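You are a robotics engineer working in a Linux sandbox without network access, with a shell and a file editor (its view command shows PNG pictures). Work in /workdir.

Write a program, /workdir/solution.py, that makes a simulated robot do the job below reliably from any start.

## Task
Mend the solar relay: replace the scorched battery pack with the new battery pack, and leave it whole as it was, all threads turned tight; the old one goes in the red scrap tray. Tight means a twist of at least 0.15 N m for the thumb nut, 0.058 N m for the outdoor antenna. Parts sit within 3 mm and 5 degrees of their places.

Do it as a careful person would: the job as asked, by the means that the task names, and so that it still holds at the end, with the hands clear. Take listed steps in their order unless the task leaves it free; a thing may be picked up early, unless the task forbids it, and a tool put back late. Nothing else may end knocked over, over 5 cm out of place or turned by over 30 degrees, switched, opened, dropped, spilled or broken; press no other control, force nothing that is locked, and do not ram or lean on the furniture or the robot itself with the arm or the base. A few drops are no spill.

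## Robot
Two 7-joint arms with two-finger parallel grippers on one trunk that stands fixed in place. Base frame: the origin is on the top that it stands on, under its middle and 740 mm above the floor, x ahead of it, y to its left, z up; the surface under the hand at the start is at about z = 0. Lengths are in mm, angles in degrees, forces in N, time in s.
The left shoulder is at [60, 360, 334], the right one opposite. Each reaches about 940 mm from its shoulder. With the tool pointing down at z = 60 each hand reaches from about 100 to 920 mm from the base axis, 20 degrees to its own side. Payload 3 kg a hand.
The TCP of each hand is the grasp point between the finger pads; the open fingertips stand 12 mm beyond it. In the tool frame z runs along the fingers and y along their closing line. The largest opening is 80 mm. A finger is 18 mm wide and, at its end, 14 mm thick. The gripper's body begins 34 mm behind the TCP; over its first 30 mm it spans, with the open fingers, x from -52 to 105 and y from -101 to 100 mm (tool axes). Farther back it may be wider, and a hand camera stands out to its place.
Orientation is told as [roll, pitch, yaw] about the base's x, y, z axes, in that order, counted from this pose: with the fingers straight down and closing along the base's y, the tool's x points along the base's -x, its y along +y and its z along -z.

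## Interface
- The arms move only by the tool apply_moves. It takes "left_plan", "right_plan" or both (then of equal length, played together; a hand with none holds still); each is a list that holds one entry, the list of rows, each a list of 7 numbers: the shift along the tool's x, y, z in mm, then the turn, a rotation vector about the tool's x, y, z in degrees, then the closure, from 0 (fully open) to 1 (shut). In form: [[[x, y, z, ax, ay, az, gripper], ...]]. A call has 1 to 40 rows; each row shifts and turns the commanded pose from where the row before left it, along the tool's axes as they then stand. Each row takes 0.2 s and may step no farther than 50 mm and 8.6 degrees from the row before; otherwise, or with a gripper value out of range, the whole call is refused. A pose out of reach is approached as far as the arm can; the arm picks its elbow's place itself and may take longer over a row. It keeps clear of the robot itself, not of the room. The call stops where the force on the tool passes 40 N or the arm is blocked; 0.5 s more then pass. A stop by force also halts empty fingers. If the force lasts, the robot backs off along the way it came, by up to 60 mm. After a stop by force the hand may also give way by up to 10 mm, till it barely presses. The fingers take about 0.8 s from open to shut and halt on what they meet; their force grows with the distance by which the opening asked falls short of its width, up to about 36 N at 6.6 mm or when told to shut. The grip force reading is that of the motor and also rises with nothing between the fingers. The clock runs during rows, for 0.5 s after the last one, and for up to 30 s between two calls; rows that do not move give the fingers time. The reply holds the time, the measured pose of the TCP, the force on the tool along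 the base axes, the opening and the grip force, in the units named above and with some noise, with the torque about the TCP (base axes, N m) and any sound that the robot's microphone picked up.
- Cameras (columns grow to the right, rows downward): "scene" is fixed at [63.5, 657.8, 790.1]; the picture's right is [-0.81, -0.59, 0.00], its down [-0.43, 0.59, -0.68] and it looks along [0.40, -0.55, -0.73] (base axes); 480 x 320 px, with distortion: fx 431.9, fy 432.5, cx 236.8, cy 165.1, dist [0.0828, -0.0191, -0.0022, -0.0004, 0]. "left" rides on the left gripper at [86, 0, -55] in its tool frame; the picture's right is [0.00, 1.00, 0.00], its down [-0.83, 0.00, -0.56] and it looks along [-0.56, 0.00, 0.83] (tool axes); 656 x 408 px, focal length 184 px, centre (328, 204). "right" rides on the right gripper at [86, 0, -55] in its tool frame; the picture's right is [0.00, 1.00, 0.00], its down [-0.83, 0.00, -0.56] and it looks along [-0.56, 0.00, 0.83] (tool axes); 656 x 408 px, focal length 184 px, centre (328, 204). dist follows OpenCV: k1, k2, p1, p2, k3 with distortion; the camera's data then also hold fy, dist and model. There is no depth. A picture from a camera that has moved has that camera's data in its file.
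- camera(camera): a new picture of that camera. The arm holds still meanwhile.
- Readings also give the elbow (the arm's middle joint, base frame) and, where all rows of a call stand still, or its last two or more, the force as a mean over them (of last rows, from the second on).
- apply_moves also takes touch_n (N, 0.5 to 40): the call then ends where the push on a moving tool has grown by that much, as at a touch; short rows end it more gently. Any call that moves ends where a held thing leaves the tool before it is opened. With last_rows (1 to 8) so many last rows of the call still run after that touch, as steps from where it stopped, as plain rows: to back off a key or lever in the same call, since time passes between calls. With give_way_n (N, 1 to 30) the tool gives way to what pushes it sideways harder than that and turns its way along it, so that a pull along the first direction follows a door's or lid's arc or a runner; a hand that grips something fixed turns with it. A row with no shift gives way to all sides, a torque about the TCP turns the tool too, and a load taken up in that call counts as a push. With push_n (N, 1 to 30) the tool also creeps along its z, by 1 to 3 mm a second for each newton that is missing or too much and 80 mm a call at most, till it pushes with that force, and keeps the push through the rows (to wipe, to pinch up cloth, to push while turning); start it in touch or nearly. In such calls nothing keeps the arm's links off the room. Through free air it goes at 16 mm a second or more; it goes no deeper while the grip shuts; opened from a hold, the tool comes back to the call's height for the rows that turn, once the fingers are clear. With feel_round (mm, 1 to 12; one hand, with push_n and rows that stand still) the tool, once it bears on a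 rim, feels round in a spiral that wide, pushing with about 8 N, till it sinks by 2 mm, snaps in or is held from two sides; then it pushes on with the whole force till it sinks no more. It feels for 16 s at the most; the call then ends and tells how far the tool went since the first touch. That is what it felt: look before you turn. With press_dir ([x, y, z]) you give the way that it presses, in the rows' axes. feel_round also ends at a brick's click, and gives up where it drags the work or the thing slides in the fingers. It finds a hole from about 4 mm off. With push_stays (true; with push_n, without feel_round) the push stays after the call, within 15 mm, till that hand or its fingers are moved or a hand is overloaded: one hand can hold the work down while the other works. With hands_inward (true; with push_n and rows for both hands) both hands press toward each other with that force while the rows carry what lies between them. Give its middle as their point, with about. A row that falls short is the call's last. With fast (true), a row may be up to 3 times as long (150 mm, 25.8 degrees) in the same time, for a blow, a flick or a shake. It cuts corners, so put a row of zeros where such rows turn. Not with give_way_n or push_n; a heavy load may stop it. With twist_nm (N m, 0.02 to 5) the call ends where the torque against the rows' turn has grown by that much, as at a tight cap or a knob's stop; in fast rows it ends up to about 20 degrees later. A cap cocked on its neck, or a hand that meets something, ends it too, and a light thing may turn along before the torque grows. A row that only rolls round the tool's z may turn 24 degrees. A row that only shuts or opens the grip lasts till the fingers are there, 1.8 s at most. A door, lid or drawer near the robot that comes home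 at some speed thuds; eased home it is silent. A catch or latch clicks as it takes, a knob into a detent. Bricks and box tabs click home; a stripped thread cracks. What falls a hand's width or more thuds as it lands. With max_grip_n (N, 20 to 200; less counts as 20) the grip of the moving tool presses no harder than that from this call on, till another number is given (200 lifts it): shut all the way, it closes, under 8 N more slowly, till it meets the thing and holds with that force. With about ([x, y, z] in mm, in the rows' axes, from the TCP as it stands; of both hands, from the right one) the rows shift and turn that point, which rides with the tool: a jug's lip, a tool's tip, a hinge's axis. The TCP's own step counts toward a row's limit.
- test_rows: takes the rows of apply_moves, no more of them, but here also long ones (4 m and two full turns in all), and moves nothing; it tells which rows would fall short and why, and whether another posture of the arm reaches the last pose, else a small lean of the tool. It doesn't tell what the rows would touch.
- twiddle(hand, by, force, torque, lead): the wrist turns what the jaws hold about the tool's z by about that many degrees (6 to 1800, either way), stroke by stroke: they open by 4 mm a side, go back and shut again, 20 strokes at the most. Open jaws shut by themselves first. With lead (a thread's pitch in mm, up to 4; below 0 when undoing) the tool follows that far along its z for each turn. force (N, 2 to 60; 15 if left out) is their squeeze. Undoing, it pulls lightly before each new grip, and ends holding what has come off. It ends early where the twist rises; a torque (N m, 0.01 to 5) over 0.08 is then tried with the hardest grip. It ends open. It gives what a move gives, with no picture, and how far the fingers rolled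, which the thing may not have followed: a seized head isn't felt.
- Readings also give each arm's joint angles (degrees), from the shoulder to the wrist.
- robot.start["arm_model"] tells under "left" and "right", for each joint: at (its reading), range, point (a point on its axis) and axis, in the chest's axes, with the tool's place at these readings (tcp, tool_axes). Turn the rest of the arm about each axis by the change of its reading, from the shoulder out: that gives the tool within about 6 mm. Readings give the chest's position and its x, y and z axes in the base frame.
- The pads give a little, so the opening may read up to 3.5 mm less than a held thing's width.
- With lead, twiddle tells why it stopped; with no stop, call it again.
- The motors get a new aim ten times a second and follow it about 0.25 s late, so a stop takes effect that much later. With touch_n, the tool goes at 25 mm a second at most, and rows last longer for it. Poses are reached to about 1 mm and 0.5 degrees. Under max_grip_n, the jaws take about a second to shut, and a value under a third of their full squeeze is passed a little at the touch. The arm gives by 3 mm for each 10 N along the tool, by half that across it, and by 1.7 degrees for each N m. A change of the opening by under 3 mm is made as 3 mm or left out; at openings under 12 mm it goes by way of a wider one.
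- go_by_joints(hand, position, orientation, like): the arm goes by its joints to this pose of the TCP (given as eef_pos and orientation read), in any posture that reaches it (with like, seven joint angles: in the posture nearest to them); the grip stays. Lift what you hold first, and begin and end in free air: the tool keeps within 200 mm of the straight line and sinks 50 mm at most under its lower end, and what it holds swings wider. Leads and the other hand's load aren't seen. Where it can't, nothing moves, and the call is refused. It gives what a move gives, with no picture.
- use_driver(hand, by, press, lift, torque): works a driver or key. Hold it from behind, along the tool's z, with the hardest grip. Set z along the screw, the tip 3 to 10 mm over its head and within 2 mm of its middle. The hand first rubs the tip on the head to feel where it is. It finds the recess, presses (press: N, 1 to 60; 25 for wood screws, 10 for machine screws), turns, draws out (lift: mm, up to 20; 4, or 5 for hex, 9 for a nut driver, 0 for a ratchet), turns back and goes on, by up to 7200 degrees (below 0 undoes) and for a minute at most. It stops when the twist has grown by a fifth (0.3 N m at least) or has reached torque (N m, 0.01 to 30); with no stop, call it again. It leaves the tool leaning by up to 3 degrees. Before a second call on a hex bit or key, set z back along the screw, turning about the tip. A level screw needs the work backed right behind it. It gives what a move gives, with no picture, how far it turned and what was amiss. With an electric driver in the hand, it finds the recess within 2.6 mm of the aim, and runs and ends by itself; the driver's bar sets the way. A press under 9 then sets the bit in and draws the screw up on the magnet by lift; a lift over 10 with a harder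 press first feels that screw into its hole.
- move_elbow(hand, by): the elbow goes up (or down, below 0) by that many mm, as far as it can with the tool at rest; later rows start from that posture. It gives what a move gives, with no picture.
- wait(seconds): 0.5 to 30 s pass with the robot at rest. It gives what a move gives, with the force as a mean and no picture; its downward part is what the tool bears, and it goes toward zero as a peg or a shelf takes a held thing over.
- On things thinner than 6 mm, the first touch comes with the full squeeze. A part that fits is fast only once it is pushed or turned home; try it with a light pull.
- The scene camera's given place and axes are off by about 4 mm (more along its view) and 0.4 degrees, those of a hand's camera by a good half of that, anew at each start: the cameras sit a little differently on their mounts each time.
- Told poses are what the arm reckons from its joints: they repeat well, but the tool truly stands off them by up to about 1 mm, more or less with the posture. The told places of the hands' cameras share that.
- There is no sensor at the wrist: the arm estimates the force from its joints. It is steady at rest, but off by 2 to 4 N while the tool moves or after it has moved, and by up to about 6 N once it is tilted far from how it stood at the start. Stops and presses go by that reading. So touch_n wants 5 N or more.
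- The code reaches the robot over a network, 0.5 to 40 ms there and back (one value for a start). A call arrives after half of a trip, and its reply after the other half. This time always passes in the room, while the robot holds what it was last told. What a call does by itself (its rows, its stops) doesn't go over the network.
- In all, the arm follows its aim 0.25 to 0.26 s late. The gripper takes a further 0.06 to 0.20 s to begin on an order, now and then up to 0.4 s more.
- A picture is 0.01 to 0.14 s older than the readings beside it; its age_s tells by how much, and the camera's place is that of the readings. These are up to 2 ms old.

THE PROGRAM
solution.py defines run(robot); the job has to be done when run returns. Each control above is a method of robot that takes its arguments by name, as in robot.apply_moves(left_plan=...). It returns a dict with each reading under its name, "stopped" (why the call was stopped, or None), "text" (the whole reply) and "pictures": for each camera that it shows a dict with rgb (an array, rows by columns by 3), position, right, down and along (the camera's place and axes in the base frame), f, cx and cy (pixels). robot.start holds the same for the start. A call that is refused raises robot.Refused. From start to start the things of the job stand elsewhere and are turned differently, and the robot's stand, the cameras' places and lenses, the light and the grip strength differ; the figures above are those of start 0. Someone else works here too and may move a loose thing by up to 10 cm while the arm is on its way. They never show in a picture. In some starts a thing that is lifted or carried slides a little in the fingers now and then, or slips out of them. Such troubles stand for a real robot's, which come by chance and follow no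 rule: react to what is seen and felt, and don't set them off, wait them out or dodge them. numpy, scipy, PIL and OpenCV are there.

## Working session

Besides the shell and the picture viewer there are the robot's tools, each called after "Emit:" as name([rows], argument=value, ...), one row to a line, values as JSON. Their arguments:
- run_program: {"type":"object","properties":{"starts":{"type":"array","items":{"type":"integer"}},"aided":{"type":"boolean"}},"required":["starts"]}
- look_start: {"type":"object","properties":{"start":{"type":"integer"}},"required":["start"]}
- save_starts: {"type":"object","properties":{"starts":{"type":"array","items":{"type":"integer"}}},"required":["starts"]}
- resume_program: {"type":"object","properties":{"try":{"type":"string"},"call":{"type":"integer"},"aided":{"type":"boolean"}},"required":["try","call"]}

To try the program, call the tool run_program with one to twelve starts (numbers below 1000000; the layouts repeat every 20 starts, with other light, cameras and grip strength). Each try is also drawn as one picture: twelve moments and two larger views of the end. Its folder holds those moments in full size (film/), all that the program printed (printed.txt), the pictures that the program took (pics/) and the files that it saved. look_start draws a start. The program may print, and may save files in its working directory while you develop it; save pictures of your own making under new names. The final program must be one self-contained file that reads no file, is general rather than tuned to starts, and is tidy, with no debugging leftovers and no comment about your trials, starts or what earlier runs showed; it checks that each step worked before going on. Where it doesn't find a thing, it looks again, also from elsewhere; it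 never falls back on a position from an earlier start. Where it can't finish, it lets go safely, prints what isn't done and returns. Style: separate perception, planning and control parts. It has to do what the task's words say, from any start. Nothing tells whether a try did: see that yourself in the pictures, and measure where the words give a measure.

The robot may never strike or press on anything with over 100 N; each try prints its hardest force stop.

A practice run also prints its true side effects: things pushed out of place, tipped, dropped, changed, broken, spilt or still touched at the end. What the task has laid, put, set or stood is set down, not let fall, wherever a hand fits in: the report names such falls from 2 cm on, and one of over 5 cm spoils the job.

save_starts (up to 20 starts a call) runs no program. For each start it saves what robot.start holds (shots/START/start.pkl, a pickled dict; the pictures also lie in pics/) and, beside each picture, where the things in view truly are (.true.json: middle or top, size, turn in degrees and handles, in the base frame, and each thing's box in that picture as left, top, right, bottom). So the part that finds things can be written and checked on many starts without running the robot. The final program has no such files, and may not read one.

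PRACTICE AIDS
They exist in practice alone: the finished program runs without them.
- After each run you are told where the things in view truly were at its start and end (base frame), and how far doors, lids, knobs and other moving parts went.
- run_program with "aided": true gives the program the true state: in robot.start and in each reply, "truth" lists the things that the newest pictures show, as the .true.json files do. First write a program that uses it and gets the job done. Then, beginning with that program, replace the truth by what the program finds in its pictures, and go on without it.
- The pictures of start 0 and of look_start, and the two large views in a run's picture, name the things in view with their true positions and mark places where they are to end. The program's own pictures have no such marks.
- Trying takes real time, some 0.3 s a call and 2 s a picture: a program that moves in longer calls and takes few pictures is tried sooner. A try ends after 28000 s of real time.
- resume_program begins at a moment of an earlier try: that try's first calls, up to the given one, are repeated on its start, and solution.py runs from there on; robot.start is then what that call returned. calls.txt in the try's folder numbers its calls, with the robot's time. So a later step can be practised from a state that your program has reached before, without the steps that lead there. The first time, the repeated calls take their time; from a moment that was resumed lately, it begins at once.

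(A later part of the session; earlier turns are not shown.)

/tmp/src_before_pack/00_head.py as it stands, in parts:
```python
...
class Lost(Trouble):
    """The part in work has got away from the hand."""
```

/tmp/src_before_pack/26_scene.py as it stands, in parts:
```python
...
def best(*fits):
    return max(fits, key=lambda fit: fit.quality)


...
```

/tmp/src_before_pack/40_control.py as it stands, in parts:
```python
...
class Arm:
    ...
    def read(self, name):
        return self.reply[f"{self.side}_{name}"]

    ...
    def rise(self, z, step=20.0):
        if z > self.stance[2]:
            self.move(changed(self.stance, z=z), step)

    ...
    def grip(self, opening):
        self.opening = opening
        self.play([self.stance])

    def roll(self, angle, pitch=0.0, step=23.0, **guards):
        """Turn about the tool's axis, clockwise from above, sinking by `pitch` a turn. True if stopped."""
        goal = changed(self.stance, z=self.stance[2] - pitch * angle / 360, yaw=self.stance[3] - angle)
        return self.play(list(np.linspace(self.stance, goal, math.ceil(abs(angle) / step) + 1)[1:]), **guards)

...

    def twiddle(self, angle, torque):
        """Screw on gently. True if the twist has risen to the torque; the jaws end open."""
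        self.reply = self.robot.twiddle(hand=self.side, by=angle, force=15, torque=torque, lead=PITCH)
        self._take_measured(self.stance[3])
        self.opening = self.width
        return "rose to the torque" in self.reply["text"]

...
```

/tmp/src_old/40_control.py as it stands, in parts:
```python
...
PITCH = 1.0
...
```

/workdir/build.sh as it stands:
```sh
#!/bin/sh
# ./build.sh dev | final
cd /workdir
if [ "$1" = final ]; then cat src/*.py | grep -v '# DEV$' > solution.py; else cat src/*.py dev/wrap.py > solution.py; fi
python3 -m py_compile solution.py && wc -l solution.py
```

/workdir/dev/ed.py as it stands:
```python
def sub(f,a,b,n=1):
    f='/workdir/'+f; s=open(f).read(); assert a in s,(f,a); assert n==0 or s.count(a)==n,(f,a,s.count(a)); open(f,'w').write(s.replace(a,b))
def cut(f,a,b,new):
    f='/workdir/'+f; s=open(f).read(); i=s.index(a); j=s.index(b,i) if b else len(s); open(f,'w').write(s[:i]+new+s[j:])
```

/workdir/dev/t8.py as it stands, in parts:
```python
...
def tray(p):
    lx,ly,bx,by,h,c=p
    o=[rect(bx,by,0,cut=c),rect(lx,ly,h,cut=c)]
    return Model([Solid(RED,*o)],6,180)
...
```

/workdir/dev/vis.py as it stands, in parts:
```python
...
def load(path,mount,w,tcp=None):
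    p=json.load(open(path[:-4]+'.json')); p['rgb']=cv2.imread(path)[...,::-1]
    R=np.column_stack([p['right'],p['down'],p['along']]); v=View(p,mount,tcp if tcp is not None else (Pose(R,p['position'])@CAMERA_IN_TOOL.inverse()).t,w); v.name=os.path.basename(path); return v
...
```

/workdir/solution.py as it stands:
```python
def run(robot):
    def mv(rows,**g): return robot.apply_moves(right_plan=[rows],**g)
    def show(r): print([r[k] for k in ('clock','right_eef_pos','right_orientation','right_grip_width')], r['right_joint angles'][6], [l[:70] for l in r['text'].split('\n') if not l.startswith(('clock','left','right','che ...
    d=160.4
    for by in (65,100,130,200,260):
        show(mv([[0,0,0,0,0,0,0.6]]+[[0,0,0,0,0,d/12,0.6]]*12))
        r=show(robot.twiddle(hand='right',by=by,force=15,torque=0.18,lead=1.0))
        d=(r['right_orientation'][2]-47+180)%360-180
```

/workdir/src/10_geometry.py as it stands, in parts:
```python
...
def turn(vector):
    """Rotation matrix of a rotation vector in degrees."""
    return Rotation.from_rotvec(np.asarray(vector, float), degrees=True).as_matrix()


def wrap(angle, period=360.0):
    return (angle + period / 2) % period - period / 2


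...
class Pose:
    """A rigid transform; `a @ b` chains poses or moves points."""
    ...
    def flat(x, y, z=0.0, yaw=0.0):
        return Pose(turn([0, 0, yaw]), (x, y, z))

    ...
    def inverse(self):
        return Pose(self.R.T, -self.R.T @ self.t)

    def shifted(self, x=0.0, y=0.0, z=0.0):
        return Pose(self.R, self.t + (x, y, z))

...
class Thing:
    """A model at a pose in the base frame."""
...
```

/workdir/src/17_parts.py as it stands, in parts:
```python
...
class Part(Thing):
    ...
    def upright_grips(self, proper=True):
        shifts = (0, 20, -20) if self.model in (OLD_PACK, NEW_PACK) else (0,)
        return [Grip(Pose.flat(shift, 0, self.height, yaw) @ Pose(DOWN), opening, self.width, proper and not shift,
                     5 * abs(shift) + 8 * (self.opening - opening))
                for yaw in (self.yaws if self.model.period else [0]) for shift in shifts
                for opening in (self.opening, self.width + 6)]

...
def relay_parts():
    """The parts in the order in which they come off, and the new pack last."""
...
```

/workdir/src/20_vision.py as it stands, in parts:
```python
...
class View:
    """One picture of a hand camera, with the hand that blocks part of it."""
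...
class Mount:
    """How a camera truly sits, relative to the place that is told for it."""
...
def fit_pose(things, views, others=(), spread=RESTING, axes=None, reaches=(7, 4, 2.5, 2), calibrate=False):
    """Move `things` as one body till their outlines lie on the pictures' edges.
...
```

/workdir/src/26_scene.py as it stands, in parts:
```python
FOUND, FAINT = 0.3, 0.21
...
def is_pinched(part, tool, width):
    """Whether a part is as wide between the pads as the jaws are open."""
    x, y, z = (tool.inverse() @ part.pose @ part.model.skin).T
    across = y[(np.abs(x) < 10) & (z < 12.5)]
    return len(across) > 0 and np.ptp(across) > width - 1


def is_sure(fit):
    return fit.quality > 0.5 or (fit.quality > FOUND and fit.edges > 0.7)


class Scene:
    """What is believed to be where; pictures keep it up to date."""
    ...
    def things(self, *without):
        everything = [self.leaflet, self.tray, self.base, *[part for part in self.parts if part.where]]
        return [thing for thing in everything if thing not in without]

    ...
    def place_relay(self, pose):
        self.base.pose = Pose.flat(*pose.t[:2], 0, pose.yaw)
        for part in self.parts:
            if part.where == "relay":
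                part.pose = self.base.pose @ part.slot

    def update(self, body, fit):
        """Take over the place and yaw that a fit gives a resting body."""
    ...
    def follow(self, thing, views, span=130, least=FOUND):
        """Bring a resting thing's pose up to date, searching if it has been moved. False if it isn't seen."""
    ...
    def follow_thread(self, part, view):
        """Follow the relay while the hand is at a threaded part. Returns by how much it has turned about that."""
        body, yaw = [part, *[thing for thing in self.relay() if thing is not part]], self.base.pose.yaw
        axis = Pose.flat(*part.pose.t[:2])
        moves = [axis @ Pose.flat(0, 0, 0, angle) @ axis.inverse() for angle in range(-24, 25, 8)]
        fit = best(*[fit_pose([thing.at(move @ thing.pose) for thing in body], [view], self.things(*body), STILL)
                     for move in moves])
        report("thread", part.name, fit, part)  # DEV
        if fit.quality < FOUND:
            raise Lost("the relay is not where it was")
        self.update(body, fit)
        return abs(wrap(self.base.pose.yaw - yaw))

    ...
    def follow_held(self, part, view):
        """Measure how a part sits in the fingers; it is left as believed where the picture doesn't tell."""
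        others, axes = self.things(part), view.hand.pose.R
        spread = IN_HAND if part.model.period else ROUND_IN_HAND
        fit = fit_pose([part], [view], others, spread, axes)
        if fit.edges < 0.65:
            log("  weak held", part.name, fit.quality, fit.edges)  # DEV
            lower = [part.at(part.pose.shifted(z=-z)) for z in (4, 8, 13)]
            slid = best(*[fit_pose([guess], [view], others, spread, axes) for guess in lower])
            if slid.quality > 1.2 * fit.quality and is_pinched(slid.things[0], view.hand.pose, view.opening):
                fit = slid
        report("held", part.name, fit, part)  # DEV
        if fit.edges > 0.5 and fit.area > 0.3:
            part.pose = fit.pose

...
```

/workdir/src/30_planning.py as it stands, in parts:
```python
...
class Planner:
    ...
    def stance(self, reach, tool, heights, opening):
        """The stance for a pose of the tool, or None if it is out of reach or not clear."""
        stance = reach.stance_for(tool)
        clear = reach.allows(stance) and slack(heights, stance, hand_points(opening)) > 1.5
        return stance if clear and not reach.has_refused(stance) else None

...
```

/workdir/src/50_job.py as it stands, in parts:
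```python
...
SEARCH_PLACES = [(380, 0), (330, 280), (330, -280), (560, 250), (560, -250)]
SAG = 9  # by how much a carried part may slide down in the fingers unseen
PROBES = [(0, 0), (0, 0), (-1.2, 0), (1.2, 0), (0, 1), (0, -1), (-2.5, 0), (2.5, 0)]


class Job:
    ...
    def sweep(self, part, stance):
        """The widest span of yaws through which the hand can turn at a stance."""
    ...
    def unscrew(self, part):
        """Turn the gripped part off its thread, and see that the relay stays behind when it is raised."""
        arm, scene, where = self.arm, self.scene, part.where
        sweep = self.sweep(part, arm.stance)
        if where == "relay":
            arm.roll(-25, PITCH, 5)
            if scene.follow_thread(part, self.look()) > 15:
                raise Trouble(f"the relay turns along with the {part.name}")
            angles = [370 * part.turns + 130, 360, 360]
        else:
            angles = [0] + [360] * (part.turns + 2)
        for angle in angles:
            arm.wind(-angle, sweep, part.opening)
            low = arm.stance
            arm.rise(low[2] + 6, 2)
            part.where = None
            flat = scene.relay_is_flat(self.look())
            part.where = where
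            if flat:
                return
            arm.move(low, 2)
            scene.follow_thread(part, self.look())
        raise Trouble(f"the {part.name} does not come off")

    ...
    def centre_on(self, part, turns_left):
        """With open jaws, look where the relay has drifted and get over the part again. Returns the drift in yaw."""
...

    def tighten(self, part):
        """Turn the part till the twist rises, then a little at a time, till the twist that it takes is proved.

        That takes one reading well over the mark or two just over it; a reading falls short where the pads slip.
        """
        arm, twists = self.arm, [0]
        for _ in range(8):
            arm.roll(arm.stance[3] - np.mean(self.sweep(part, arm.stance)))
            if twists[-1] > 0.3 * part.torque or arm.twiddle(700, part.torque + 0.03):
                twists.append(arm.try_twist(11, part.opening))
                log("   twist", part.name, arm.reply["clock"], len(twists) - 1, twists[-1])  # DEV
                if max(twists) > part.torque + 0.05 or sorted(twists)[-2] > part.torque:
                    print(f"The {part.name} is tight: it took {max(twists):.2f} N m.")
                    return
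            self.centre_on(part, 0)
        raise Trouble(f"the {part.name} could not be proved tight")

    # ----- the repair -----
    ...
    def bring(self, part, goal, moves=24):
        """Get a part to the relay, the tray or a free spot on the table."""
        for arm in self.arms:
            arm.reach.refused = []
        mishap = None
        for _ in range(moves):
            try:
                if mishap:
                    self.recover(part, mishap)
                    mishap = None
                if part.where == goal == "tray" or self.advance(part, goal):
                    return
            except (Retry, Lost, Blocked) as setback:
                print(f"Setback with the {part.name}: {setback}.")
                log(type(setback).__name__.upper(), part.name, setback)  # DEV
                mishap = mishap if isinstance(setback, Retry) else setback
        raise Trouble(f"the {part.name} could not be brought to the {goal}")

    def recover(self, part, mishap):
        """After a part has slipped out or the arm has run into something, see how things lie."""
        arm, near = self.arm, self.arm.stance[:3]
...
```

```bash
cd /workdir && cp -r src dev/src_070 && python3 - <<'E'
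exec(open('dev/ed.py').read())
sub('src/26_scene.py','''        moves = [axis @ Pose.flat(0, 0, 0, angle) @ axis.inverse() for angle in range(-24, 25, 8)]
        fit = best(*[fit_pose([thing.at(move @ thing.pose) for thing in body], [view], self.things(*body), STILL)
                     for move in moves])
''','''        for most in (24, 80):
            moves = [axis @ Pose.flat(0, 0, 0, angle) @ axis.inverse() for angle in range(-most, most + 1, 8)]
            fit = best(*[fit_pose([thing.at(move @ thing.pose) for thing in body], [view], self.things(*body), STILL)
                         for move in moves])
            if is_sure(fit):
                break
''')
sub('src/50_job.py','arm.rise(low[2] + 6, 2)','arm.rise(low[2] + 12, 3)')
sub('src/50_job.py','arm.move(low, 2)','arm.move(low, 3)')
sub('src/50_job.py','''SAG = 9  # by how much a carried part may slide down in the fingers unseen
''','''SAG = 9  # by how much a carried part may slide down in the fingers unseen
STROKE, STROKE_YAW = 60, 10  # a tightening stroke, and the hand's yaw on the relay from which it misses post and handle
''')
sub('src/50_job.py','''        for _ in range(8):
            arm.roll(arm.stance[3] - np.mean(self.sweep(part, arm.stance)))
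            if twists[-1] > 0.3 * part.torque or arm.twiddle(700, part.torque + 0.03):
''','''        for _ in range(360 * (part.turns + 1) // STROKE):
            arm.roll(arm.stance[3] - self.stroke_start(part))
            if twists[-1] > 0.3 * part.torque or arm.twiddle(STROKE):
''')
sub('src/50_job.py','''                    return
            self.centre_on(part, 0)
''','''                    return
                if len(twists) > 8:
                    break
            self.centre_on(part, 0)
''')
sub('src/50_job.py','''    def tighten(self, part):
''','''    def stroke_start(self, part):
        first, last = self.sweep(part, self.arm.stance)
        middle = (first + STROKE + last) / 2
        yaw = middle + wrap(self.scene.base.pose.yaw + STROKE_YAW - middle, 180)
        return min(max(yaw, first + STROKE), last)

    def tighten(self, part):
''')
sub('src/40_control.py','''    def twiddle(self, angle, torque):
        """Screw on gently. True if the twist has risen to the torque; the jaws end open."""
        self.reply = self.robot.twiddle(hand=self.side, by=angle, force=15, torque=torque, lead=PITCH)
''','''    def twiddle(self, angle):
        """Screw on gently. True if the twist has begun to rise; the jaws end open."""
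        self.reply = self.robot.twiddle(hand=self.side, by=angle, force=15, torque=0.08, lead=PITCH)
''')
sub('src/50_job.py','''        mishap = None
        for _ in range(moves):
''','''        mishap, knocks = None, 0
        for _ in range(moves):
''')
sub('src/50_job.py','''                mishap = mishap if isinstance(setback, Retry) else setback
''','''                mishap = mishap if isinstance(setback, Retry) else setback
                knocks += isinstance(setback, Blocked)
                if knocks > 3:
                    break
''')
E
./build.sh dev; awk 'length>120' src/50_job.py | grep -v DEV; ls runs/068_start460/*.pkl | head -30; python3 dev/resume.py runs/063_start5118 16
```

```text
2477 solution.py
runs/068_start460/pics.pkl
runs/068_start460/step1.pkl
runs/068_start460/step10.pkl
runs/068_start460/step11.pkl
runs/068_start460/step12.pkl
runs/068_start460/step13.pkl
runs/068_start460/step14.pkl
runs/068_start460/step15.pkl
runs/068_start460/step16.pkl
runs/068_start460/step17.pkl
runs/068_start460/step18.pkl
runs/068_start460/step2.pkl
runs/068_start460/step3.pkl
runs/068_start460/step4.pkl
runs/068_start460/step5.pkl
runs/068_start460/step6.pkl
runs/068_start460/step7.pkl
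runs/068_start460/step8.pkl
runs/068_start460/step9.pkl
2477 solution.py
call 354
```

Emit:
resume_program(try="runs/063_start5118", call=354)

```text
start 5118: the program ran to its end; ended at 985 s after 239 calls; force stops 0; side effects: none; picture: runs/082_start5118/film.png
truly, at the start (base frame, mm): relay base middle [256.0, 120.0, 38.0], turned -137.0 degrees; solar cover middle [256.0, 120.0, 47.0], turned -137.0 degrees; new battery pack middle [419.0, 260.0, 10.0], turned -118.0 degrees; thumb nut middle [288.0, 150.0, 75.0], turned -137.0 degrees; thumb nut middle [224.0, 90.0, 75.0], turned -137.0 degrees; outdoor antenna middle [325.0, 149.0, 115.0], turned -137.0 degrees; red scrap tray top [291.0, -341.0, 4.0], turned -60.0 degrees; leaflet middle [553.0, -23.0, 133.0], turned -102.0 degrees
truly, at the end (base frame, mm): relay base middle [257.0, 123.0, 38.0], turned -133.0 degrees; solar cover middle [257.0, 124.0, 47.0], turned -133.0 degrees; new battery pack middle [257.0, 123.0, 20.0], turned -134.0 degrees; thumb nut middle [287.0, 155.0, 75.0], turned 157.0 degrees; thumb nut middle [227.0, 91.0, 75.0], turned 174.0 degrees; outdoor antenna middle [324.0, 156.0, 115.0], turned 88.0 degrees; scorched battery pack middle [303.0, -361.0, 14.0], turned -31.0 degrees; red scrap tray top [291.0, -341.0, 4.0], turned -60.0 degrees
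The thumb nut is tight: it took 0.21 N m.
The thumb nut is tight: it took 0.34 N m.
The antenna is tight: it took 0.10 N m.
The relay is mended.
```

```bash
cd /workdir; grep -E " tw |twist |thread|=====" runs/082_start5118/log.txt | cut -c1-230 | sed 's/by=60 force=15 torqu=0.08 lead=1.0//; s/ F .* T / T /'
```

```text
===== 16 thumb nut relay call 354 t 553
   thread thumb nut q 0.82 e 0.88 n 100 moved [-0.2, 1.0, 0.0] 0.2 tilt 0.0
   thread thumb nut q 0.63 e 0.7 n 100 moved [-0.2, -0.1, 0.0] -0.2 tilt 0.0
#406 tw r 650.1 285.9 152.8 82.3 | 0.0 -0.1 -4.0 T -0.1 w 38.8 J -12 63  fingers rolled: 60.0 strokes: 1
   thread thumb nut q 0.82 e 0.86 n 100 moved [1.3, 0.7, 0.0] 0.1 tilt 0.0
#411 tw r 659.6 287.9 153.1 81.4 | 0.1 0.0 -4.1 T -0.14 w 38.8 J -6 67  fingers rolled: 60.0 strokes: 1
   thread thumb nut q 0.8 e 0.84 n 100 moved [0.1, -0.1, 0.0] 0.0 tilt 0.0
#416 tw r 669.0 288.1 152.5 81.1 | -0.1 0.2 -4.2 T 0.05 w 38.8 J -1 69  fingers rolled: 60.0 strokes: 1
   thread thumb nut q 0.83 e 0.87 n 100 moved [-0.2, 0.1, 0.0] -0.1 tilt 0.0
#421 tw r 685.2 288.0 152.7 82.2 | -0.1 -0.1 22.9 T -0.09 w 38.8 J 5 46  fingers rolled: 22.0 strokes: 2 stopped: the twist at the wrist rose to the torque asked for
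   twist thumb nut 689.5 1 0.14
   thread thumb nut q 0.8 e 0.85 n 100 moved [-0.1, 0.2, 0.0] 0.1 tilt 0.0
   twist thumb nut 696.8 2 0.21
===== 17 thumb nut relay call 434 t 699
   thread thumb nut q 0.7 e 0.74 n 100 moved [-0.9, 0.8, 0.0] 7.7 tilt 0.0
   thread thumb nut q 0.53 e 0.6 n 100 moved [0.4, -0.2, 0.0] -0.4 tilt 0.0
#486 tw r 796.0 225.6 91.2 82.5 | -0.1 0.1 -5.2 T 0.0 w 38.4 J 5 78  fingers rolled: 60.0 strokes: 1
   thread thumb nut q 0.83 e 0.86 n 100 moved [-0.0, 0.4, -0.0] 8.2 tilt 0.0
#491 tw r 805.8 224.4 92.3 80.8 | 0.2 -0.2 -4.7 T -0.07 w 38.4 J 5 78  fingers rolled: 60.0 strokes: 1
   thread thumb nut q 0.87 e 0.91 n 100 moved [-0.4, 0.0, 0.0] 7.9 tilt 0.0
#496 tw r 815.2 225.0 91.3 81.4 | -0.2 0.2 -4.9 T 0.03 w 38.4 J 6 78  fingers rolled: 60.0 strokes: 1
   thread thumb nut q 0.87 e 0.92 n 100 moved [0.1, -0.0, 0.0] 8.1 tilt 0.0
#501 tw r 831.8 225.2 91.8 80.9 | -0.1 -0.4 45.6 T 0.11 w 38.0 J 15 33  fingers rolled: 32.0 strokes: 2 stopped: the twist at the wrist rose to the torque asked for
   twist thumb nut 835.4 1 0.34
===== 18 antenna relay call 507 t 837
   thread antenna q 0.73 e 0.81 n 100 moved [0.7, 1.0, 0.0] 0.6 tilt 0.0
   thread antenna q 0.89 e 0.96 n 100 moved [-0.4, 0.6, 0.0] 0.6 tilt 0.0
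   thread antenna q 0.78 e 0.85 n 100 moved [0.4, 0.0, -0.0] -8.0 tilt 0.0
#546 tw r 898.4 323.9 155.5 137.8 | 0.2 0.0 -4.0 T 0.11 w 17.9 J 13 72  fingers rolled: 60.0 strokes: 1
   thread antenna q 0.79 e 0.84 n 100 moved [-0.2, 0.7, 0.0] 0.4 tilt 0.0
#551 tw r 908.1 324.7 155.2 138.1 | -0.1 0.1 -3.9 T -0.05 w 17.9 J 13 72  fingers rolled: 60.0 strokes: 1
   thread antenna q 0.75 e 0.8 n 100 moved [0.3, -0.3, 0.0] -0.0 tilt 0.0
#556 tw r 918.1 324.4 155.6 138.3 | -0.2 0.0 -3.6 T -0.19 w 17.9 J 13 72  fingers rolled: 60.0 strokes: 1
   thread antenna q 0.8 e 0.85 n 100 moved [-0.4, 0.5, 0.0] 0.1 tilt 0.0
#561 tw r 934.6 324.4 156.1 137.5 | -0.1 -0.2 53.5 T -0.04 w 17.9 J 22 19  fingers rolled: 42.0 strokes: 2 stopped: the twist at the wrist rose to the torque asked for
   twist antenna 938.3 1 0.1
   thread antenna q 0.79 e 0.86 n 100 moved [0.1, -0.0, 0.0] 7.7 tilt 0.0
   twist antenna 946.3 2 -0.08
   thread antenna q 0.81 e 0.88 n 100 moved [0.0, 0.1, 0.0] 8.0 tilt 0.0
#576 tw r 959.9 324.4 156.1 137.0 | 0.0 0.3 55.2 T -0.02 w 17.9 J 23 17  fingers rolled: 2.0 strokes: 2 stopped: the twist at the wrist rose to the torque asked for
   twist antenna 963.5 3 0.08
```

```bash
cd /workdir && python3 - <<'E'
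exec(open('dev/ed.py').read())
sub('src/40_control.py','''    def twiddle(self, angle):
        """Screw on gently. True if the twist has begun to rise; the jaws end open."""
        self.reply = self.robot.twiddle(hand=self.side, by=angle, force=15, torque=0.08, lead=PITCH)
''','''    def twiddle(self, angle, torque):
        """Screw on gently. True if the twist has risen to the torque; the jaws end open."""
        self.reply = self.robot.twiddle(hand=self.side, by=angle, force=15, torque=torque, lead=PITCH)
''')
sub('src/50_job.py','arm.twiddle(STROKE):','arm.twiddle(STROKE, part.torque + 0.03):')
E
./build.sh final; grep -n "log(\|report(\|snapshot(\|DEV" solution.py; awk 'length>120' solution.py; sed -n '/^class Mount/,/^def /p' src/20_vision.py | head -90; cat runs/071_start80216/printed.txt; ls runs/071_start80216/film
```

```text
2355 solution.py
class Mount:
    """How a camera truly sits, relative to the place that is told for it."""

    def __init__(self):
        self.error, self.known = Pose(), False

    def vector(self):
        return np.r_[self.error.t, Rotation.from_matrix(self.error.R).as_rotvec(degrees=True)]


def outline(view, things, others):
Setback with the antenna: the antenna does not come down where it should.
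Setback with the antenna: the antenna does not come down where it should.
Setback with the antenna: the antenna does not come down where it should.
Setback with the antenna: the antenna does not come down where it should.
Setback with the antenna: the antenna does not come down where it should.
Setback with the new pack: a part has slipped out.
The thumb nut is tight: it took 0.33 N m.
The thumb nut is tight: it took 0.31 N m.
The antenna is tight: it took 0.13 N m.
The relay is mended.
00_0s.png
01_49s.png
02_89s.png
03_131s.png
04_190s.png
05_265s.png
06_331s.png
07_460s.png
08_634s.png
09_785s.png
10_922s.png
11_1069s.png
```

View /workdir/runs/071_start80216/film.png

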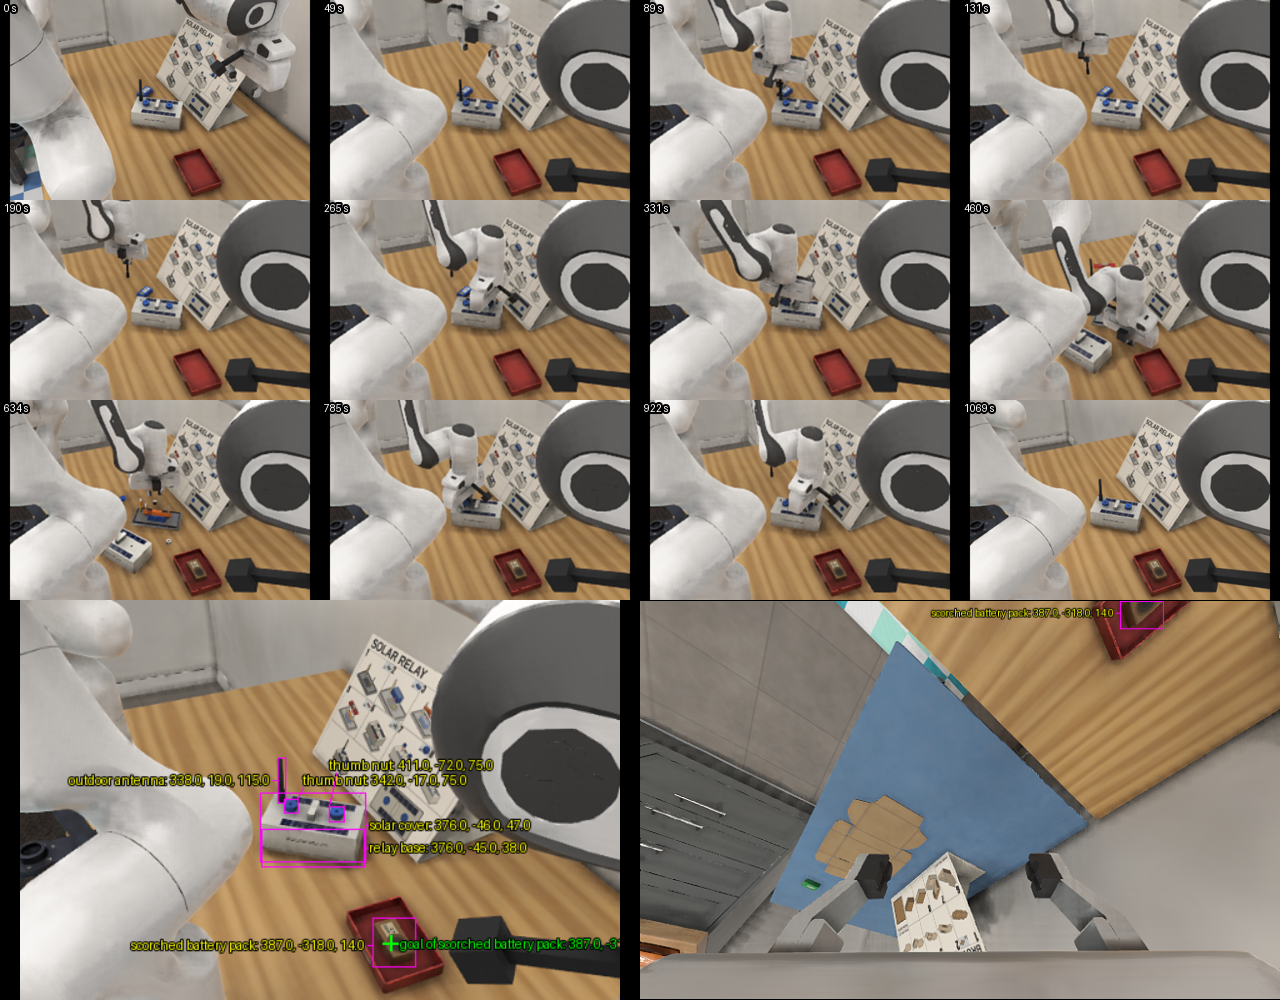

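```bash
cd /workdir && cp -r src dev/src_083 && rm -rf dev/src_keep && cp -r src dev/src_keep && sed -i 's/arm.rise(low\[2\] + 12, 3)/arm.rise(low[2] + 6, 2)/' src/50_job.py && ./build.sh dev && echo "LAST = 1" >> solution.py && cp dev/src_keep/50_job.py src/50_job.py
```

```text
2477 solution.py
```

Emit:
run_program(starts=[80216])

```text
start 80216: the program ran to its end; ended at 110 s after 64 calls; force stops 0; side effects: none; picture: runs/083_start80216/film.png
truly, at the start (base frame, mm): relay base middle [380.0, -44.0, 38.0], turned -36.0 degrees; solar cover middle [380.0, -44.0, 47.0], turned -36.0 degrees; new battery pack middle [400.0, 130.0, 10.0], turned -150.0 degrees; thumb nut middle [344.0, -18.0, 75.0], turned -36.0 degrees; thumb nut middle [416.0, -70.0, 75.0], turned -36.0 degrees; outdoor antenna middle [338.0, 18.0, 115.0], turned -36.0 degrees; red scrap tray top [387.0, -317.0, 4.0], turned -94.0 degrees; leaflet middle [609.0, 32.0, 133.0], turned -87.0 degrees; red scrap tray middle [387.0, -317.0, 12.0], turned -94.0 degrees
truly, at the end (base frame, mm): relay base middle [380.0, -44.0, 38.0], turned -36.0 degrees; solar cover middle [380.0, -44.0, 47.0], turned -36.0 degrees; new battery pack middle [400.0, 130.0, 10.0], turned -150.0 degrees; thumb nut middle [344.0, -18.0, 75.0], turned -36.0 degrees; thumb nut middle [416.0, -69.0, 75.0], turned -36.0 degrees; outdoor antenna middle [380.0, 292.0, 48.0], turned -178.0 degrees; red scrap tray top [387.0, -317.0, 4.0], turned -94.0 degrees
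Not done: enough; the antenna is not known to be fitted; the old pack is not in the tray; the new pack is not known to be fitted
```

```bash
cd /workdir && awk '$2>92 && $2<225' runs/071_start80216/calls.txt | awk '{printf "%s:%s:%s ", $1,$2,substr($4,1,3)}'; echo; tail -22 runs/083_start80216/log.txt | cut -c1-200; python3 - <<'E'
import glob,os,json
from PIL import Image
d='runs/071_start80216'
calls=[l.split() for l in open(d+'/calls.txt') if l[0].isdigit()]
pics=sorted(p for p in glob.glob(d+'/pics/*.png') if not os.path.basename(p).startswith('000_'))
cam=[c for c in calls if c[-1]=='camera']
sel=[(c,p) for c,p in zip(cam,pics) if 92<float(c[1])<230]
for c,p in sel: print(c[0],c[1],os.path.basename(p),json.load(open(p[:-3]+'json'))['position'])
s=Image.new('RGB',(1312,816))
for i,(c,p) in enumerate([sel[0],sel[1],sel[5],sel[6]]): s.paste(Image.open(p),((i%2)*656,(i//2)*408))
s.save('pics/tw4.png')
E
```

```text
49:93.0:app 50:93.9:app 51:95.8:app 52:97.2:app 53:97.2:cam 54:98.2:app 55:99.1:tes 56:102.4:app 57:102.4:cam 58:103.4:app 59:105.0:app 60:105.9:app 61:105.9:cam 62:106.9:app 63:108.5:app 64:109.4:app 65:109.5:tes 66:113.0:app 67:113.0:cam 68:113.1:tes 69:117.0:app 70:117.1:cam 71:117.2:tes 72:120.9:app 73:121.0:cam 74:122.1:tes 75:123.7:app 76:123.7:cam 77:124.7:app 78:126.3:app 79:127.2:app 80:127.2:cam 81:128.2:app 82:129.8:app 83:130.8:app 84:130.8:tes 85:132.3:app 86:132.3:cam 87:132.4:tes 88:136.2:app 89:136.2:cam 90:136.3:tes 91:140.2:app 92:140.2:cam 93:141.3:tes 94:142.8:app 95:142.8:cam 96:143.8:app 97:145.4:app 98:146.4:app 99:146.4:cam 100:147.3:app 101:149.0:app 102:150.0:app 103:150.0:tes 104:151.5:app 105:151.6:cam 106:151.7:tes 107:155.4:app 108:155.4:cam 109:155.5:tes 110:159.4:app 111:159.5:cam 112:160.5:tes 113:162.6:app 114:162.6:cam 115:163.6:app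 116:165.4:app 117:166.3:app 118:166.3:cam 119:167.3:app 120:169.2:app 121:170.1:app 122:170.2:tes 123:172.3:app 124:172.3:cam 125:172.4:tes 126:176.1:app 127:176.1:cam 128:176.2:tes 129:180.0:app 130:180.0:cam 131:180.8:tes 132:182.9:app 133:183.0:cam 134:183.9:app 135:185.8:app 136:186.7:app 137:186.7:cam 138:187.7:app 139:189.6:app 140:190.5:app 141:190.6:tes 142:192.7:app 143:192.7:cam 144:192.8:tes 145:196.7:app 146:196.8:cam 147:196.9:tes 148:200.6:app 149:200.6:cam 150:201.8:tes 151:205.2:app 152:205.2:cam 153:206.2:app 154:208.1:app 155:209.0:app 156:210.3:app 157:210.3:cam 158:211.3:tes 159:217.6:app 160:217.6:cam 161:218.6:app 162:220.9:app 163:221.0:cam 164:222.0:app 165:223.5:app 166:223.6:cam 
   gap [-0.2, -0.0, 0.0] [0.2, 0.0, 0.0]
  plan put table [380.0, 292.0, 71.0, -75.0, -0.0, 0.0] 0.0
#55 test 
#56 ap l 99.8 380.4 292.2 96.0 | 0.1 0.1 -75.2 F 0.2 1.3 0.0 T 0.0 w 9.4 J 9 -64
   gap [0.4, 0.2, 0.0] [0.1, -0.1, -0.2]
#57 pic 12
   held antenna q 0.96 e 1.0 n 100 moved [-0.1, -0.1, 0.4] -0.0 tilt 0.1
   in hand [0.1, -0.1, 70.6] [0.0, -0.1, -0.1]
#58 ap l 100.8 380.5 292.0 96.1 | 0.1 0.1 -75.2 F 0.2 1.3 0.0 T 0.0 w 9.4 J 9 -64
   gap [0.5, -0.0, 0.1] [0.2, 0.0, -0.2]
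#59 ap l 103.3 380.4 291.8 70.9 | 0.1 0.1 -75.2 F -0.8 0.4 -0.5 T -0.08 w 9.4 J 8 -60 touch=5 stopped in row 10 (left hand): TOUCH
   touch True 0.34
#60 ap l 104.2 380.4 291.8 70.9 | 0.1 0.1 -75.2 F -0.75 0.58 -0.39 T -0.07 w 17.6 J 8 -60
#61 ap l 105.5 379.6 292.1 115.7 | 0.1 0.1 -75.2 F -0.6 0.5 1.4 T -0.27 w 17.6 J 10 -66
   gap [-0.5, 0.1, -0.2] [0.2, 0.1, -0.2]
#62 pic 13
   follow antenna q 0.91 e 1.0 n 100 moved [0.2, -0.5, 0.0] -1.1 tilt 0.0
  settled table [380.2, 291.5, 0.0] 0.0
TROUBLE enough
#63 test 
#64 ap l 110.2 279.1 670.1 380.3 | 0.1 0.1 50.0 F 1.3 1.3 0.4 T 0.01 w 17.6 J -7 -1
   gap [-0.9, 0.1, 0.3] [-0.0, 0.1, -0.0]
53 97.2 066_left.png [366.5, 100.2, 201.7]
57 102.4 071_left.png [358.7, 375.6, 150.7]
61 105.9 075_left.png [358.7, 375.4, 150.1]
67 113.0 082_left.png [513.8, 290.9, 264.7]
70 117.1 086_left.png [380.9, 356.3, 264.2]
73 121.0 089_left.png [389.7, 208.6, 265.0]
76 123.7 093_left.png [337.6, 218.8, 152.9]
80 127.2 097_left.png [337.5, 217.9, 152.7]
86 132.3 104_left.png [390.6, 208.2, 264.3]
89 136.2 107_left.png [380.9, 355.7, 265.1]
92 140.2 111_left.png [513.9, 289.6, 264.0]
95 142.8 114_left.png [466.4, 292.7, 154.9]
99 146.4 118_left.png [466.5, 292.7, 154.9]
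105 151.6 125_left.png [514.5, 290.3, 263.9]
108 155.4 128_left.png [381.9, 357.1, 264.2]
111 159.5 132_left.png [390.0, 208.8, 264.4]
114 162.6 135_left.png [298.2, 270.3, 156.1]
118 166.3 139_left.png [297.7, 270.6, 156.3]
124 172.3 146_left.png [389.4, 208.9, 264.0]
127 176.1 149_left.png [381.7, 355.7, 264.1]
130 180.0 153_left.png [513.8, 289.6, 265.5]
133 183.0 156_left.png [441.4, 353.0, 157.2]
137 186.7 160_left.png [441.6, 352.9, 157.1]
143 192.7 167_left.png [514.1, 289.8, 264.8]
146 196.8 170_left.png [381.4, 355.8, 264.9]
149 200.6 174_left.png [389.5, 208.3, 264.4]
152 205.2 177_left.png [322.4, 336.1, 158.1]
157 210.3 182_left.png [323.0, 335.4, 183.2]
160 217.6 186_left.png [462.3, -140.7, 181.4]
163 221.0 189_left.png [462.2, -141.0, 135.6]
166 223.6 193_left.png [489.0, -114.4, 135.8]
```

View /workdir/pics/tw4.png

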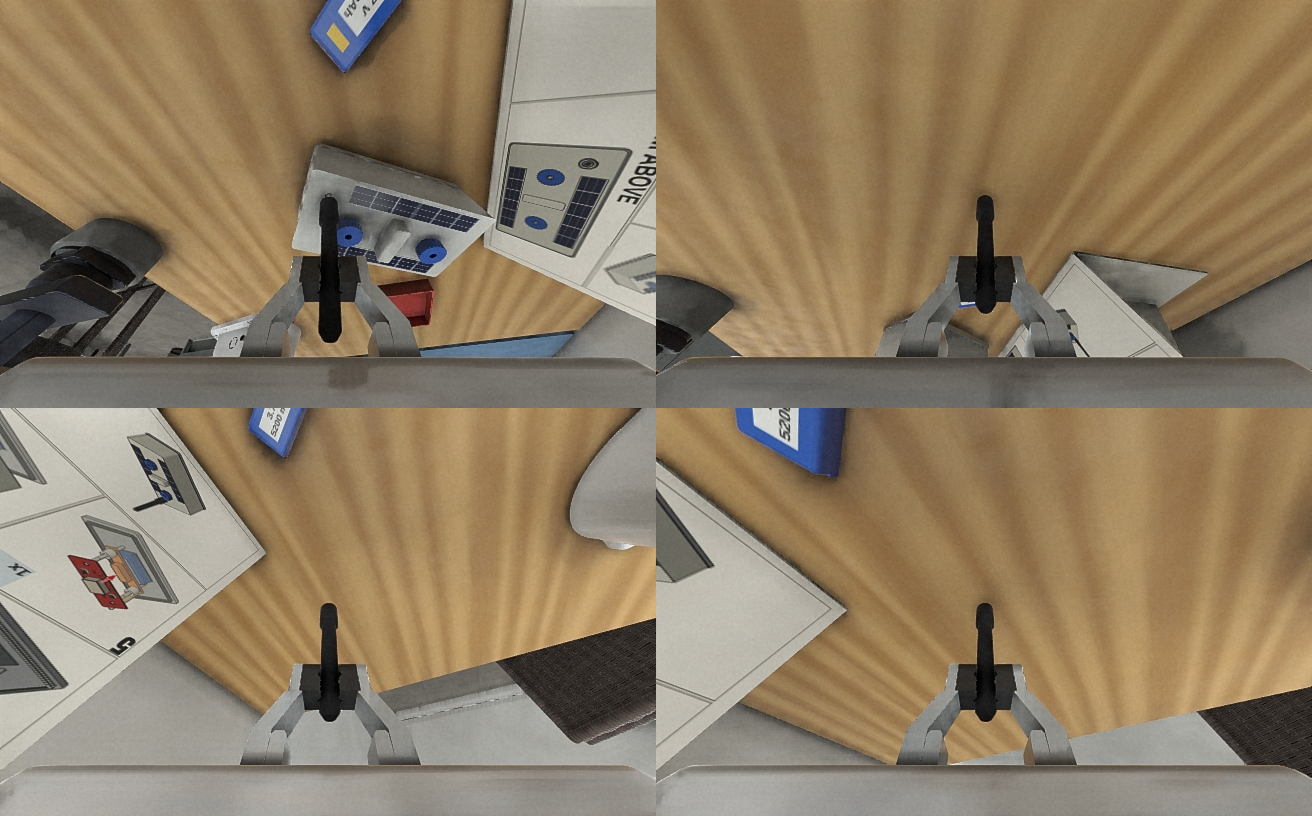

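```bash
cd /workdir && ./build.sh final >/dev/null; grep calibrate runs/083_start80216/log.txt; sed -n '/^class View/,/^class Mount/p' src/20_vision.py | head -60; grep -n "IN_HAND" src/20_vision.py; cat runs/071_start80216/pics/071_left.json; sed -n '/^def fit_pose/,/^def shaken/p' src/20_vision.py | head -70
```

```text
calibrate 0.9 [-0.7, 0.2, -0.2, -0.2, -0.1, -0.0]
class View:
    """One picture of a hand camera, with the hand that blocks part of it."""

    def __init__(self, picture, mount, tcp, opening):
        self.image = balance(picture["rgb"])
        self.fit = classify(self.image)
        axes = Rotation.from_matrix(np.column_stack([picture["right"], picture["down"], picture["along"]]))
        self.hand = Thing("hand", hand_model(opening), Pose(axes.as_matrix() @ CAMERA_IN_TOOL.R.T, tcp))
        self.told = self.hand.pose @ CAMERA_IN_TOOL
        self.focal = picture["f"]
        self.middle = np.array([picture["cx"], picture["cy"]]) - 0.5
        self.size = np.array(self.image.shape[1::-1])
        self.mount, self.opening = mount, opening

    @property
    def camera(self):
        return self.told @ self.mount.error

    def project(self, points):
        local = self.camera.inverse() @ points
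        depth = np.maximum(local[..., 2:], 1.0)
        return local[..., :2] / depth * self.focal + self.middle

    def rays(self, pixels):
        return unit(np.c_[(pixels - self.middle) / self.focal, np.ones(len(pixels))] @ self.camera.R.T)

    def contains(self, pixels, margin=0):
        return ((pixels >= margin) & (pixels <= self.size - 1 - margin)).all(-1)

    def fit_at(self, colours, pixels):
        index = np.clip(np.rint(pixels), 0, self.size - 1).astype(int)
        return self.fit[colours, index[..., 1], index[..., 0]]

    def cast(self, pixels, things):
        """What should show at these pixels: distance, colour class and index of the thing."""
        origin, rays = self.camera.t, self.rays(pixels)
        distance, colour, owner = np.full(len(rays), np.inf), np.full(len(rays), WOOD), np.full(len(rays), -1)
        for index, thing in enumerate([*things, self.hand]):
            start, local = thing.pose.inverse() @ origin, rays @ thing.pose.R
            for solid in thing.model.solids:
                to_centre = solid.centre - start
                near = np.flatnonzero(to_centre @ to_centre - (local @ to_centre) ** 2 < solid.radius ** 2)
                if not len(near):
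                    continue
                reach, face = solid.hit(start, local[near])
                first = reach < distance[near]
                seen = near[first]
                distance[seen], owner[seen] = reach[first], index
                colour[seen] = solid.colour_at(start + local[seen] * reach[first, None], face[first] == 1)
        return distance, colour, owner


class Mount:
186:IN_HAND = (4, 0.6, 4, 1, 4, 1.5)
187:ROUND_IN_HAND = (0.25, 0.25, 3, 0.2, 0.3, 0.02)
{"position": [358.7, 375.6, 150.7], "right": [0.9664, 0.257, -0.0041], "down": [0.215, -0.7998, 0.5606], "along": [0.1408, -0.5425, -0.8282], "f": 183.8, "cx": 328.0, "cy": 204.0, "age_s": 0.028}def fit_pose(things, views, others=(), spread=RESTING, axes=None, reaches=(7, 4, 2.5, 2), calibrate=False):
    """Move `things` as one body till their outlines lie on the pictures' edges.

    spread: how far the body may be from its pose along and about `axes` (base axes if None).
    calibrate: fit the camera's mount too, which takes views from several sides.
    """
    axes = np.eye(3) if axes is None else axes
    frame = np.kron(np.eye(2), axes)
    firm = np.r_[1 / np.square(spread), 1 / MOUNT_SPREAD ** 2 if calibrate else np.full(6, 1e12)]
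    pivot, state, move = things[0].centre, np.zeros(12), Pose()
    mount = views[0].mount
    if calibrate:
        state[6:] = mount.vector()
    edges = evidence = 0
    for reach in reaches:
        rows, offsets, trust = [], [], []
        for view in views:
            points, pixels, normals, colours = outline(view, [t.at(move @ t.pose) for t in things], others)
            if len(points):
                offset, confidence = trace(view, pixels, normals, colours, reach)
                rows.append(sensitivity(view, points, normals, move @ pivot))
                offsets.append(offset)
                trust.append(confidence)
        if not rows:
            return Fit(things, move, 0, 0, 0)
        evidence = sum(min(1, len(offset) / 12) for offset in offsets) / min(2, len(views))
        rows, offsets, trust = np.vstack(rows), np.concatenate(offsets), np.concatenate(trust)
        rows[:, :6] = rows[:, :6] @ frame
        noise = 0.3 * math.sqrt(max(1.0, len(offsets) / (30 * len(views))))
        step = np.zeros(12)
        for scale in np.geomspace(reach, max(0.5, reach / 5), 6):
            weight = trust / (1 + ((offsets - rows @ step) / scale) ** 2) ** 2 / noise ** 2
            step = np.linalg.solve(rows.T * weight @ rows + np.diag(firm), rows.T @ (weight * offsets) - firm * state)
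        state += step
        R = turn(axes @ state[3:6])
        move = Pose(R, pivot + axes @ state[:3] - R @ pivot)
        if calibrate:
            mount.error = Pose(turn(state[9:]), state[6:9])
        edges = np.mean((np.abs(offsets - rows @ step) < 0.9) & (trust > 0.25))
    return Fit(things, move, edges, agreement([t.at(move @ t.pose) for t in things], views, others), evidence)


def fit_mount(things, views, others):
    return fit_pose(things, views, others, reaches=(9, 7, 5, 4, 3, 2, 2), calibrate=True)


def agreement(things, views, others=()):
    """How well the pictures show the colours that `things` should have, from 0 to 1."""
    total, count = np.zeros(HAND + 1), np.zeros(HAND + 1)
    corners = np.vstack([t.pose @ t.model.corners for t in things])
    for view in views:
        frame = np.clip(view.project(corners), 0, view.size - 1)
        low, high = frame.min(0), frame.max(0)
        step = max(1.0, math.sqrt(np.prod(high - low) / 2500))
        pixels = np.mgrid[low[0]:high[0]:step, low[1]:high[1]:step].reshape(2, -1).T
        _, colour, owner = view.cast(pixels, [*things, *others])
        mine = (owner >= 0) & (owner < len(things)) & (colour < ANY)
        np.add.at(total, colour[mine], view.fit_at(colour[mine], pixels[mine]))
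        np.add.at(count, colour[mine], 1)
    weight = np.sqrt(count)
    return float((total / np.maximum(count, 1)) @ weight / weight.sum()) if count.any() else 0.0


CAMERA_IN_TOOL = Pose(turn([0, -34.23, 0]) @ turn([0, 0, 90]), (85.7, 0, -54.2))


def hand_model(opening):
    """What the gripper hides from its own camera, a little oversize, in the tool frame."""
    solids = [box(HAND, 58, 220, -90, -32, traced=False)]
    for side in (1, -1):
```

```bash
cd /workdir && cat > dev/held.py <<'E'
import json,sys,numpy as np
from PIL import Image
sys.path.insert(0,'.')
from solution import *
def view(f,err,w):
    j=json.load(open(f+'.json')); j['rgb']=np.array(Image.open(f+'.png').convert('RGB'))
    m=Mount(); m.error=Pose(turn(err[3:]),err[:3])
    R=Rotation.from_matrix(np.column_stack([j['right'],j['down'],j['along']])).as_matrix()
    hand=Pose(R,j['position'])@CAMERA_IN_TOOL.inverse()
    return View(j,m,hand.t,w)
if __name__=='__main__':
  for f in ['runs/071_start80216/pics/071_left','runs/071_start80216/pics/093_left','runs/071_start80216/pics/066_left']:
    v=view(f,np.array([-0.7, 0.2, -0.2, -0.2, -0.1, 0]),9.4)
    part=relay_parts()[0]; grip=part.upright_grips()[0]
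    part.pose=v.hand.pose@grip.pose.inverse()
    for z in (0,4,8,13,18):
        fit=fit_pose([part.at(part.pose.shifted(z=-z))],[v],[],ROUND_IN_HAND,v.hand.pose.R)
        print(f[-8:],z,round(fit.quality,3),round(fit.edges,2),round(fit.area,2),(fit.pose.t-part.pose.t).round(1),is_pinched(fit.things[0],v.hand.pose,9.4))
  # the relay after a large turn
  for f,b,err in [('runs/071_start24605/pics/508_right',(333,185,-135),np.zeros(6))]:
    v=view(f,err,32); s=Scene(); s.leaflet=Thing('leaflet',LEAFLET,Pose.flat(629,-72,0,-96)); s.tray.pose=Pose.flat(332,-108,0,-65)
    s.parts[0].where=s.parts[1].where=None; s.old_pack.where=None; s.new_pack.where='relay'
    s.place_relay(Pose.flat(b[0],b[1],0,b[2]))
    print(s.follow_thread(s.parts[2],v), s.base.pose.t, s.base.pose.yaw)
E
python3 dev/held.py
```

```text
071_left 0 0.627 0.82 0.76 [ 0.1 -0.2 -2.2] True
071_left 4 0.621 0.82 0.75 [ 0.1 -0.3 -2.4] True
071_left 8 0.723 0.8 0.9 [  0.1  -0.2 -11.3] True
071_left 13 0.723 0.8 0.9 [  0.1  -0.2 -11.3] True
071_left 18 0.571 0.66 0.87 [  0.1  -0.1 -15.8] True
093_left 0 0.628 0.84 0.75 [ 0.2  0.1 -2.6] True
093_left 4 0.645 0.87 0.74 [ 0.3  0.2 -2.8] True
093_left 8 0.713 0.81 0.88 [  0.1   0.1 -11.3] True
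093_left 13 0.713 0.81 0.88 [  0.2   0.2 -11.3] True
093_left 18 0.575 0.66 0.87 [  0.2   0.1 -14. ] True
066_left 0 0.892 0.92 0.97 [-0.3  0.1  0.4] True
066_left 4 0.888 0.92 0.97 [-0.3 -0.   0.2] True
066_left 8 0.892 0.92 0.97 [-0.3 -0.1  0.1] True
066_left 13 0.894 0.92 0.97 [-0.3 -0.1 -0.2] True
066_left 18 0.454 0.5 0.91 [ -0.2  -0.  -12.8] TrueTraceback (most recent call last):
  File "/workdir/dev/held.py", line 24, in <module>
    print(s.follow_thread(s.parts[2],v), s.base.pose.t, s.base.pose.yaw)
          ~~~~~~~~~~~~~~~^^^^^^^^^^^^^^
  File "/workdir/solution.py", line 1011, in follow_thread
    raise Lost("the relay is not where it was")
solution.Lost: the relay is not where it was
```

```bash
cd /workdir && python3 - <<'E'
exec(open('dev/ed.py').read())
sub('src/26_scene.py','''        for most in (24, 80):
            moves = [axis @ Pose.flat(0, 0, 0, angle) @ axis.inverse() for angle in range(-most, most + 1, 8)]
            fit = best(*[fit_pose([thing.at(move @ thing.pose) for thing in body], [view], self.things(*body), STILL)
                         for move in moves])
            if is_sure(fit):
                break
''','''        moves = [axis @ Pose.flat(0, 0, 0, angle) @ axis.inverse() for angle in range(-24, 25, 8)]
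        fit = best(*[fit_pose([thing.at(move @ thing.pose) for thing in body], [view], self.things(*body), STILL)
                     for move in moves])
''')
sub('src/26_scene.py','''        if fit.quality < FOUND:
            raise Lost("the relay is not where it was")
        self.update(body, fit)
''','''        if fit.quality > FOUND:
            self.update(body, fit)
        if not is_sure(fit) and not self.follow(self.base, [view], 60):
            raise Lost("the relay is not where it was")
''')
sub('src/26_scene.py','''        if fit.edges < 0.65:
''','''        is_slender = part.model is ANTENNA  # its long edges fit however far it has slid
        if is_slender or fit.edges < 0.65:
''')
sub('src/26_scene.py','''            if slid.quality > 1.2 * fit.quality and is_pinched(slid.things[0], view.hand.pose, view.opening):
''','''            is_better = slid.quality > (1.06 if is_slender else 1.2) * fit.quality
            if is_better and is_pinched(slid.things[0], view.hand.pose, view.opening):
''')
s=open('dev/held.py').read()
s=s.replace("(333,185,-135),np.zeros(6))]","(333,185,-135),np.zeros(6)),('runs/063_start5118/pics/456_right',(256,120,-137),np.zeros(6)),('runs/071_start91338/pics/483_right',(256,120,-137),np.zeros(6))]").replace("s.parts[0].where=s.parts[1].where=None;","s.parts[0].where=s.parts[1].where=None;").replace("    print(s.follow_thread","    s.parts[2].where=None\n    print(s.follow_thread").replace("for z in (0,4,8,13,18)","for z in ()")
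open('dev/held.py','w').write(s)
E
./build.sh final; time python3 dev/held.py
```

```text
2355 solution.py
31.057366140945078 [342.99404378 160.31547474   0.        ] -103.94263385905492
28.823562892026757 [268.02397413 115.36921292   0.        ] -108.17643710797326
24.158238539795008 [259.82853298 108.1272283    0.        ] -112.84176146020499
real	0m2.568s
user	0m2.670s
sys	0m0.088s
```

```bash
cd /workdir && grep -n "log(\|report(\|snapshot(\|DEV" solution.py; awk 'length>120' solution.py; cp solution.py dev/final_084.py
```

```text
(no output)
```

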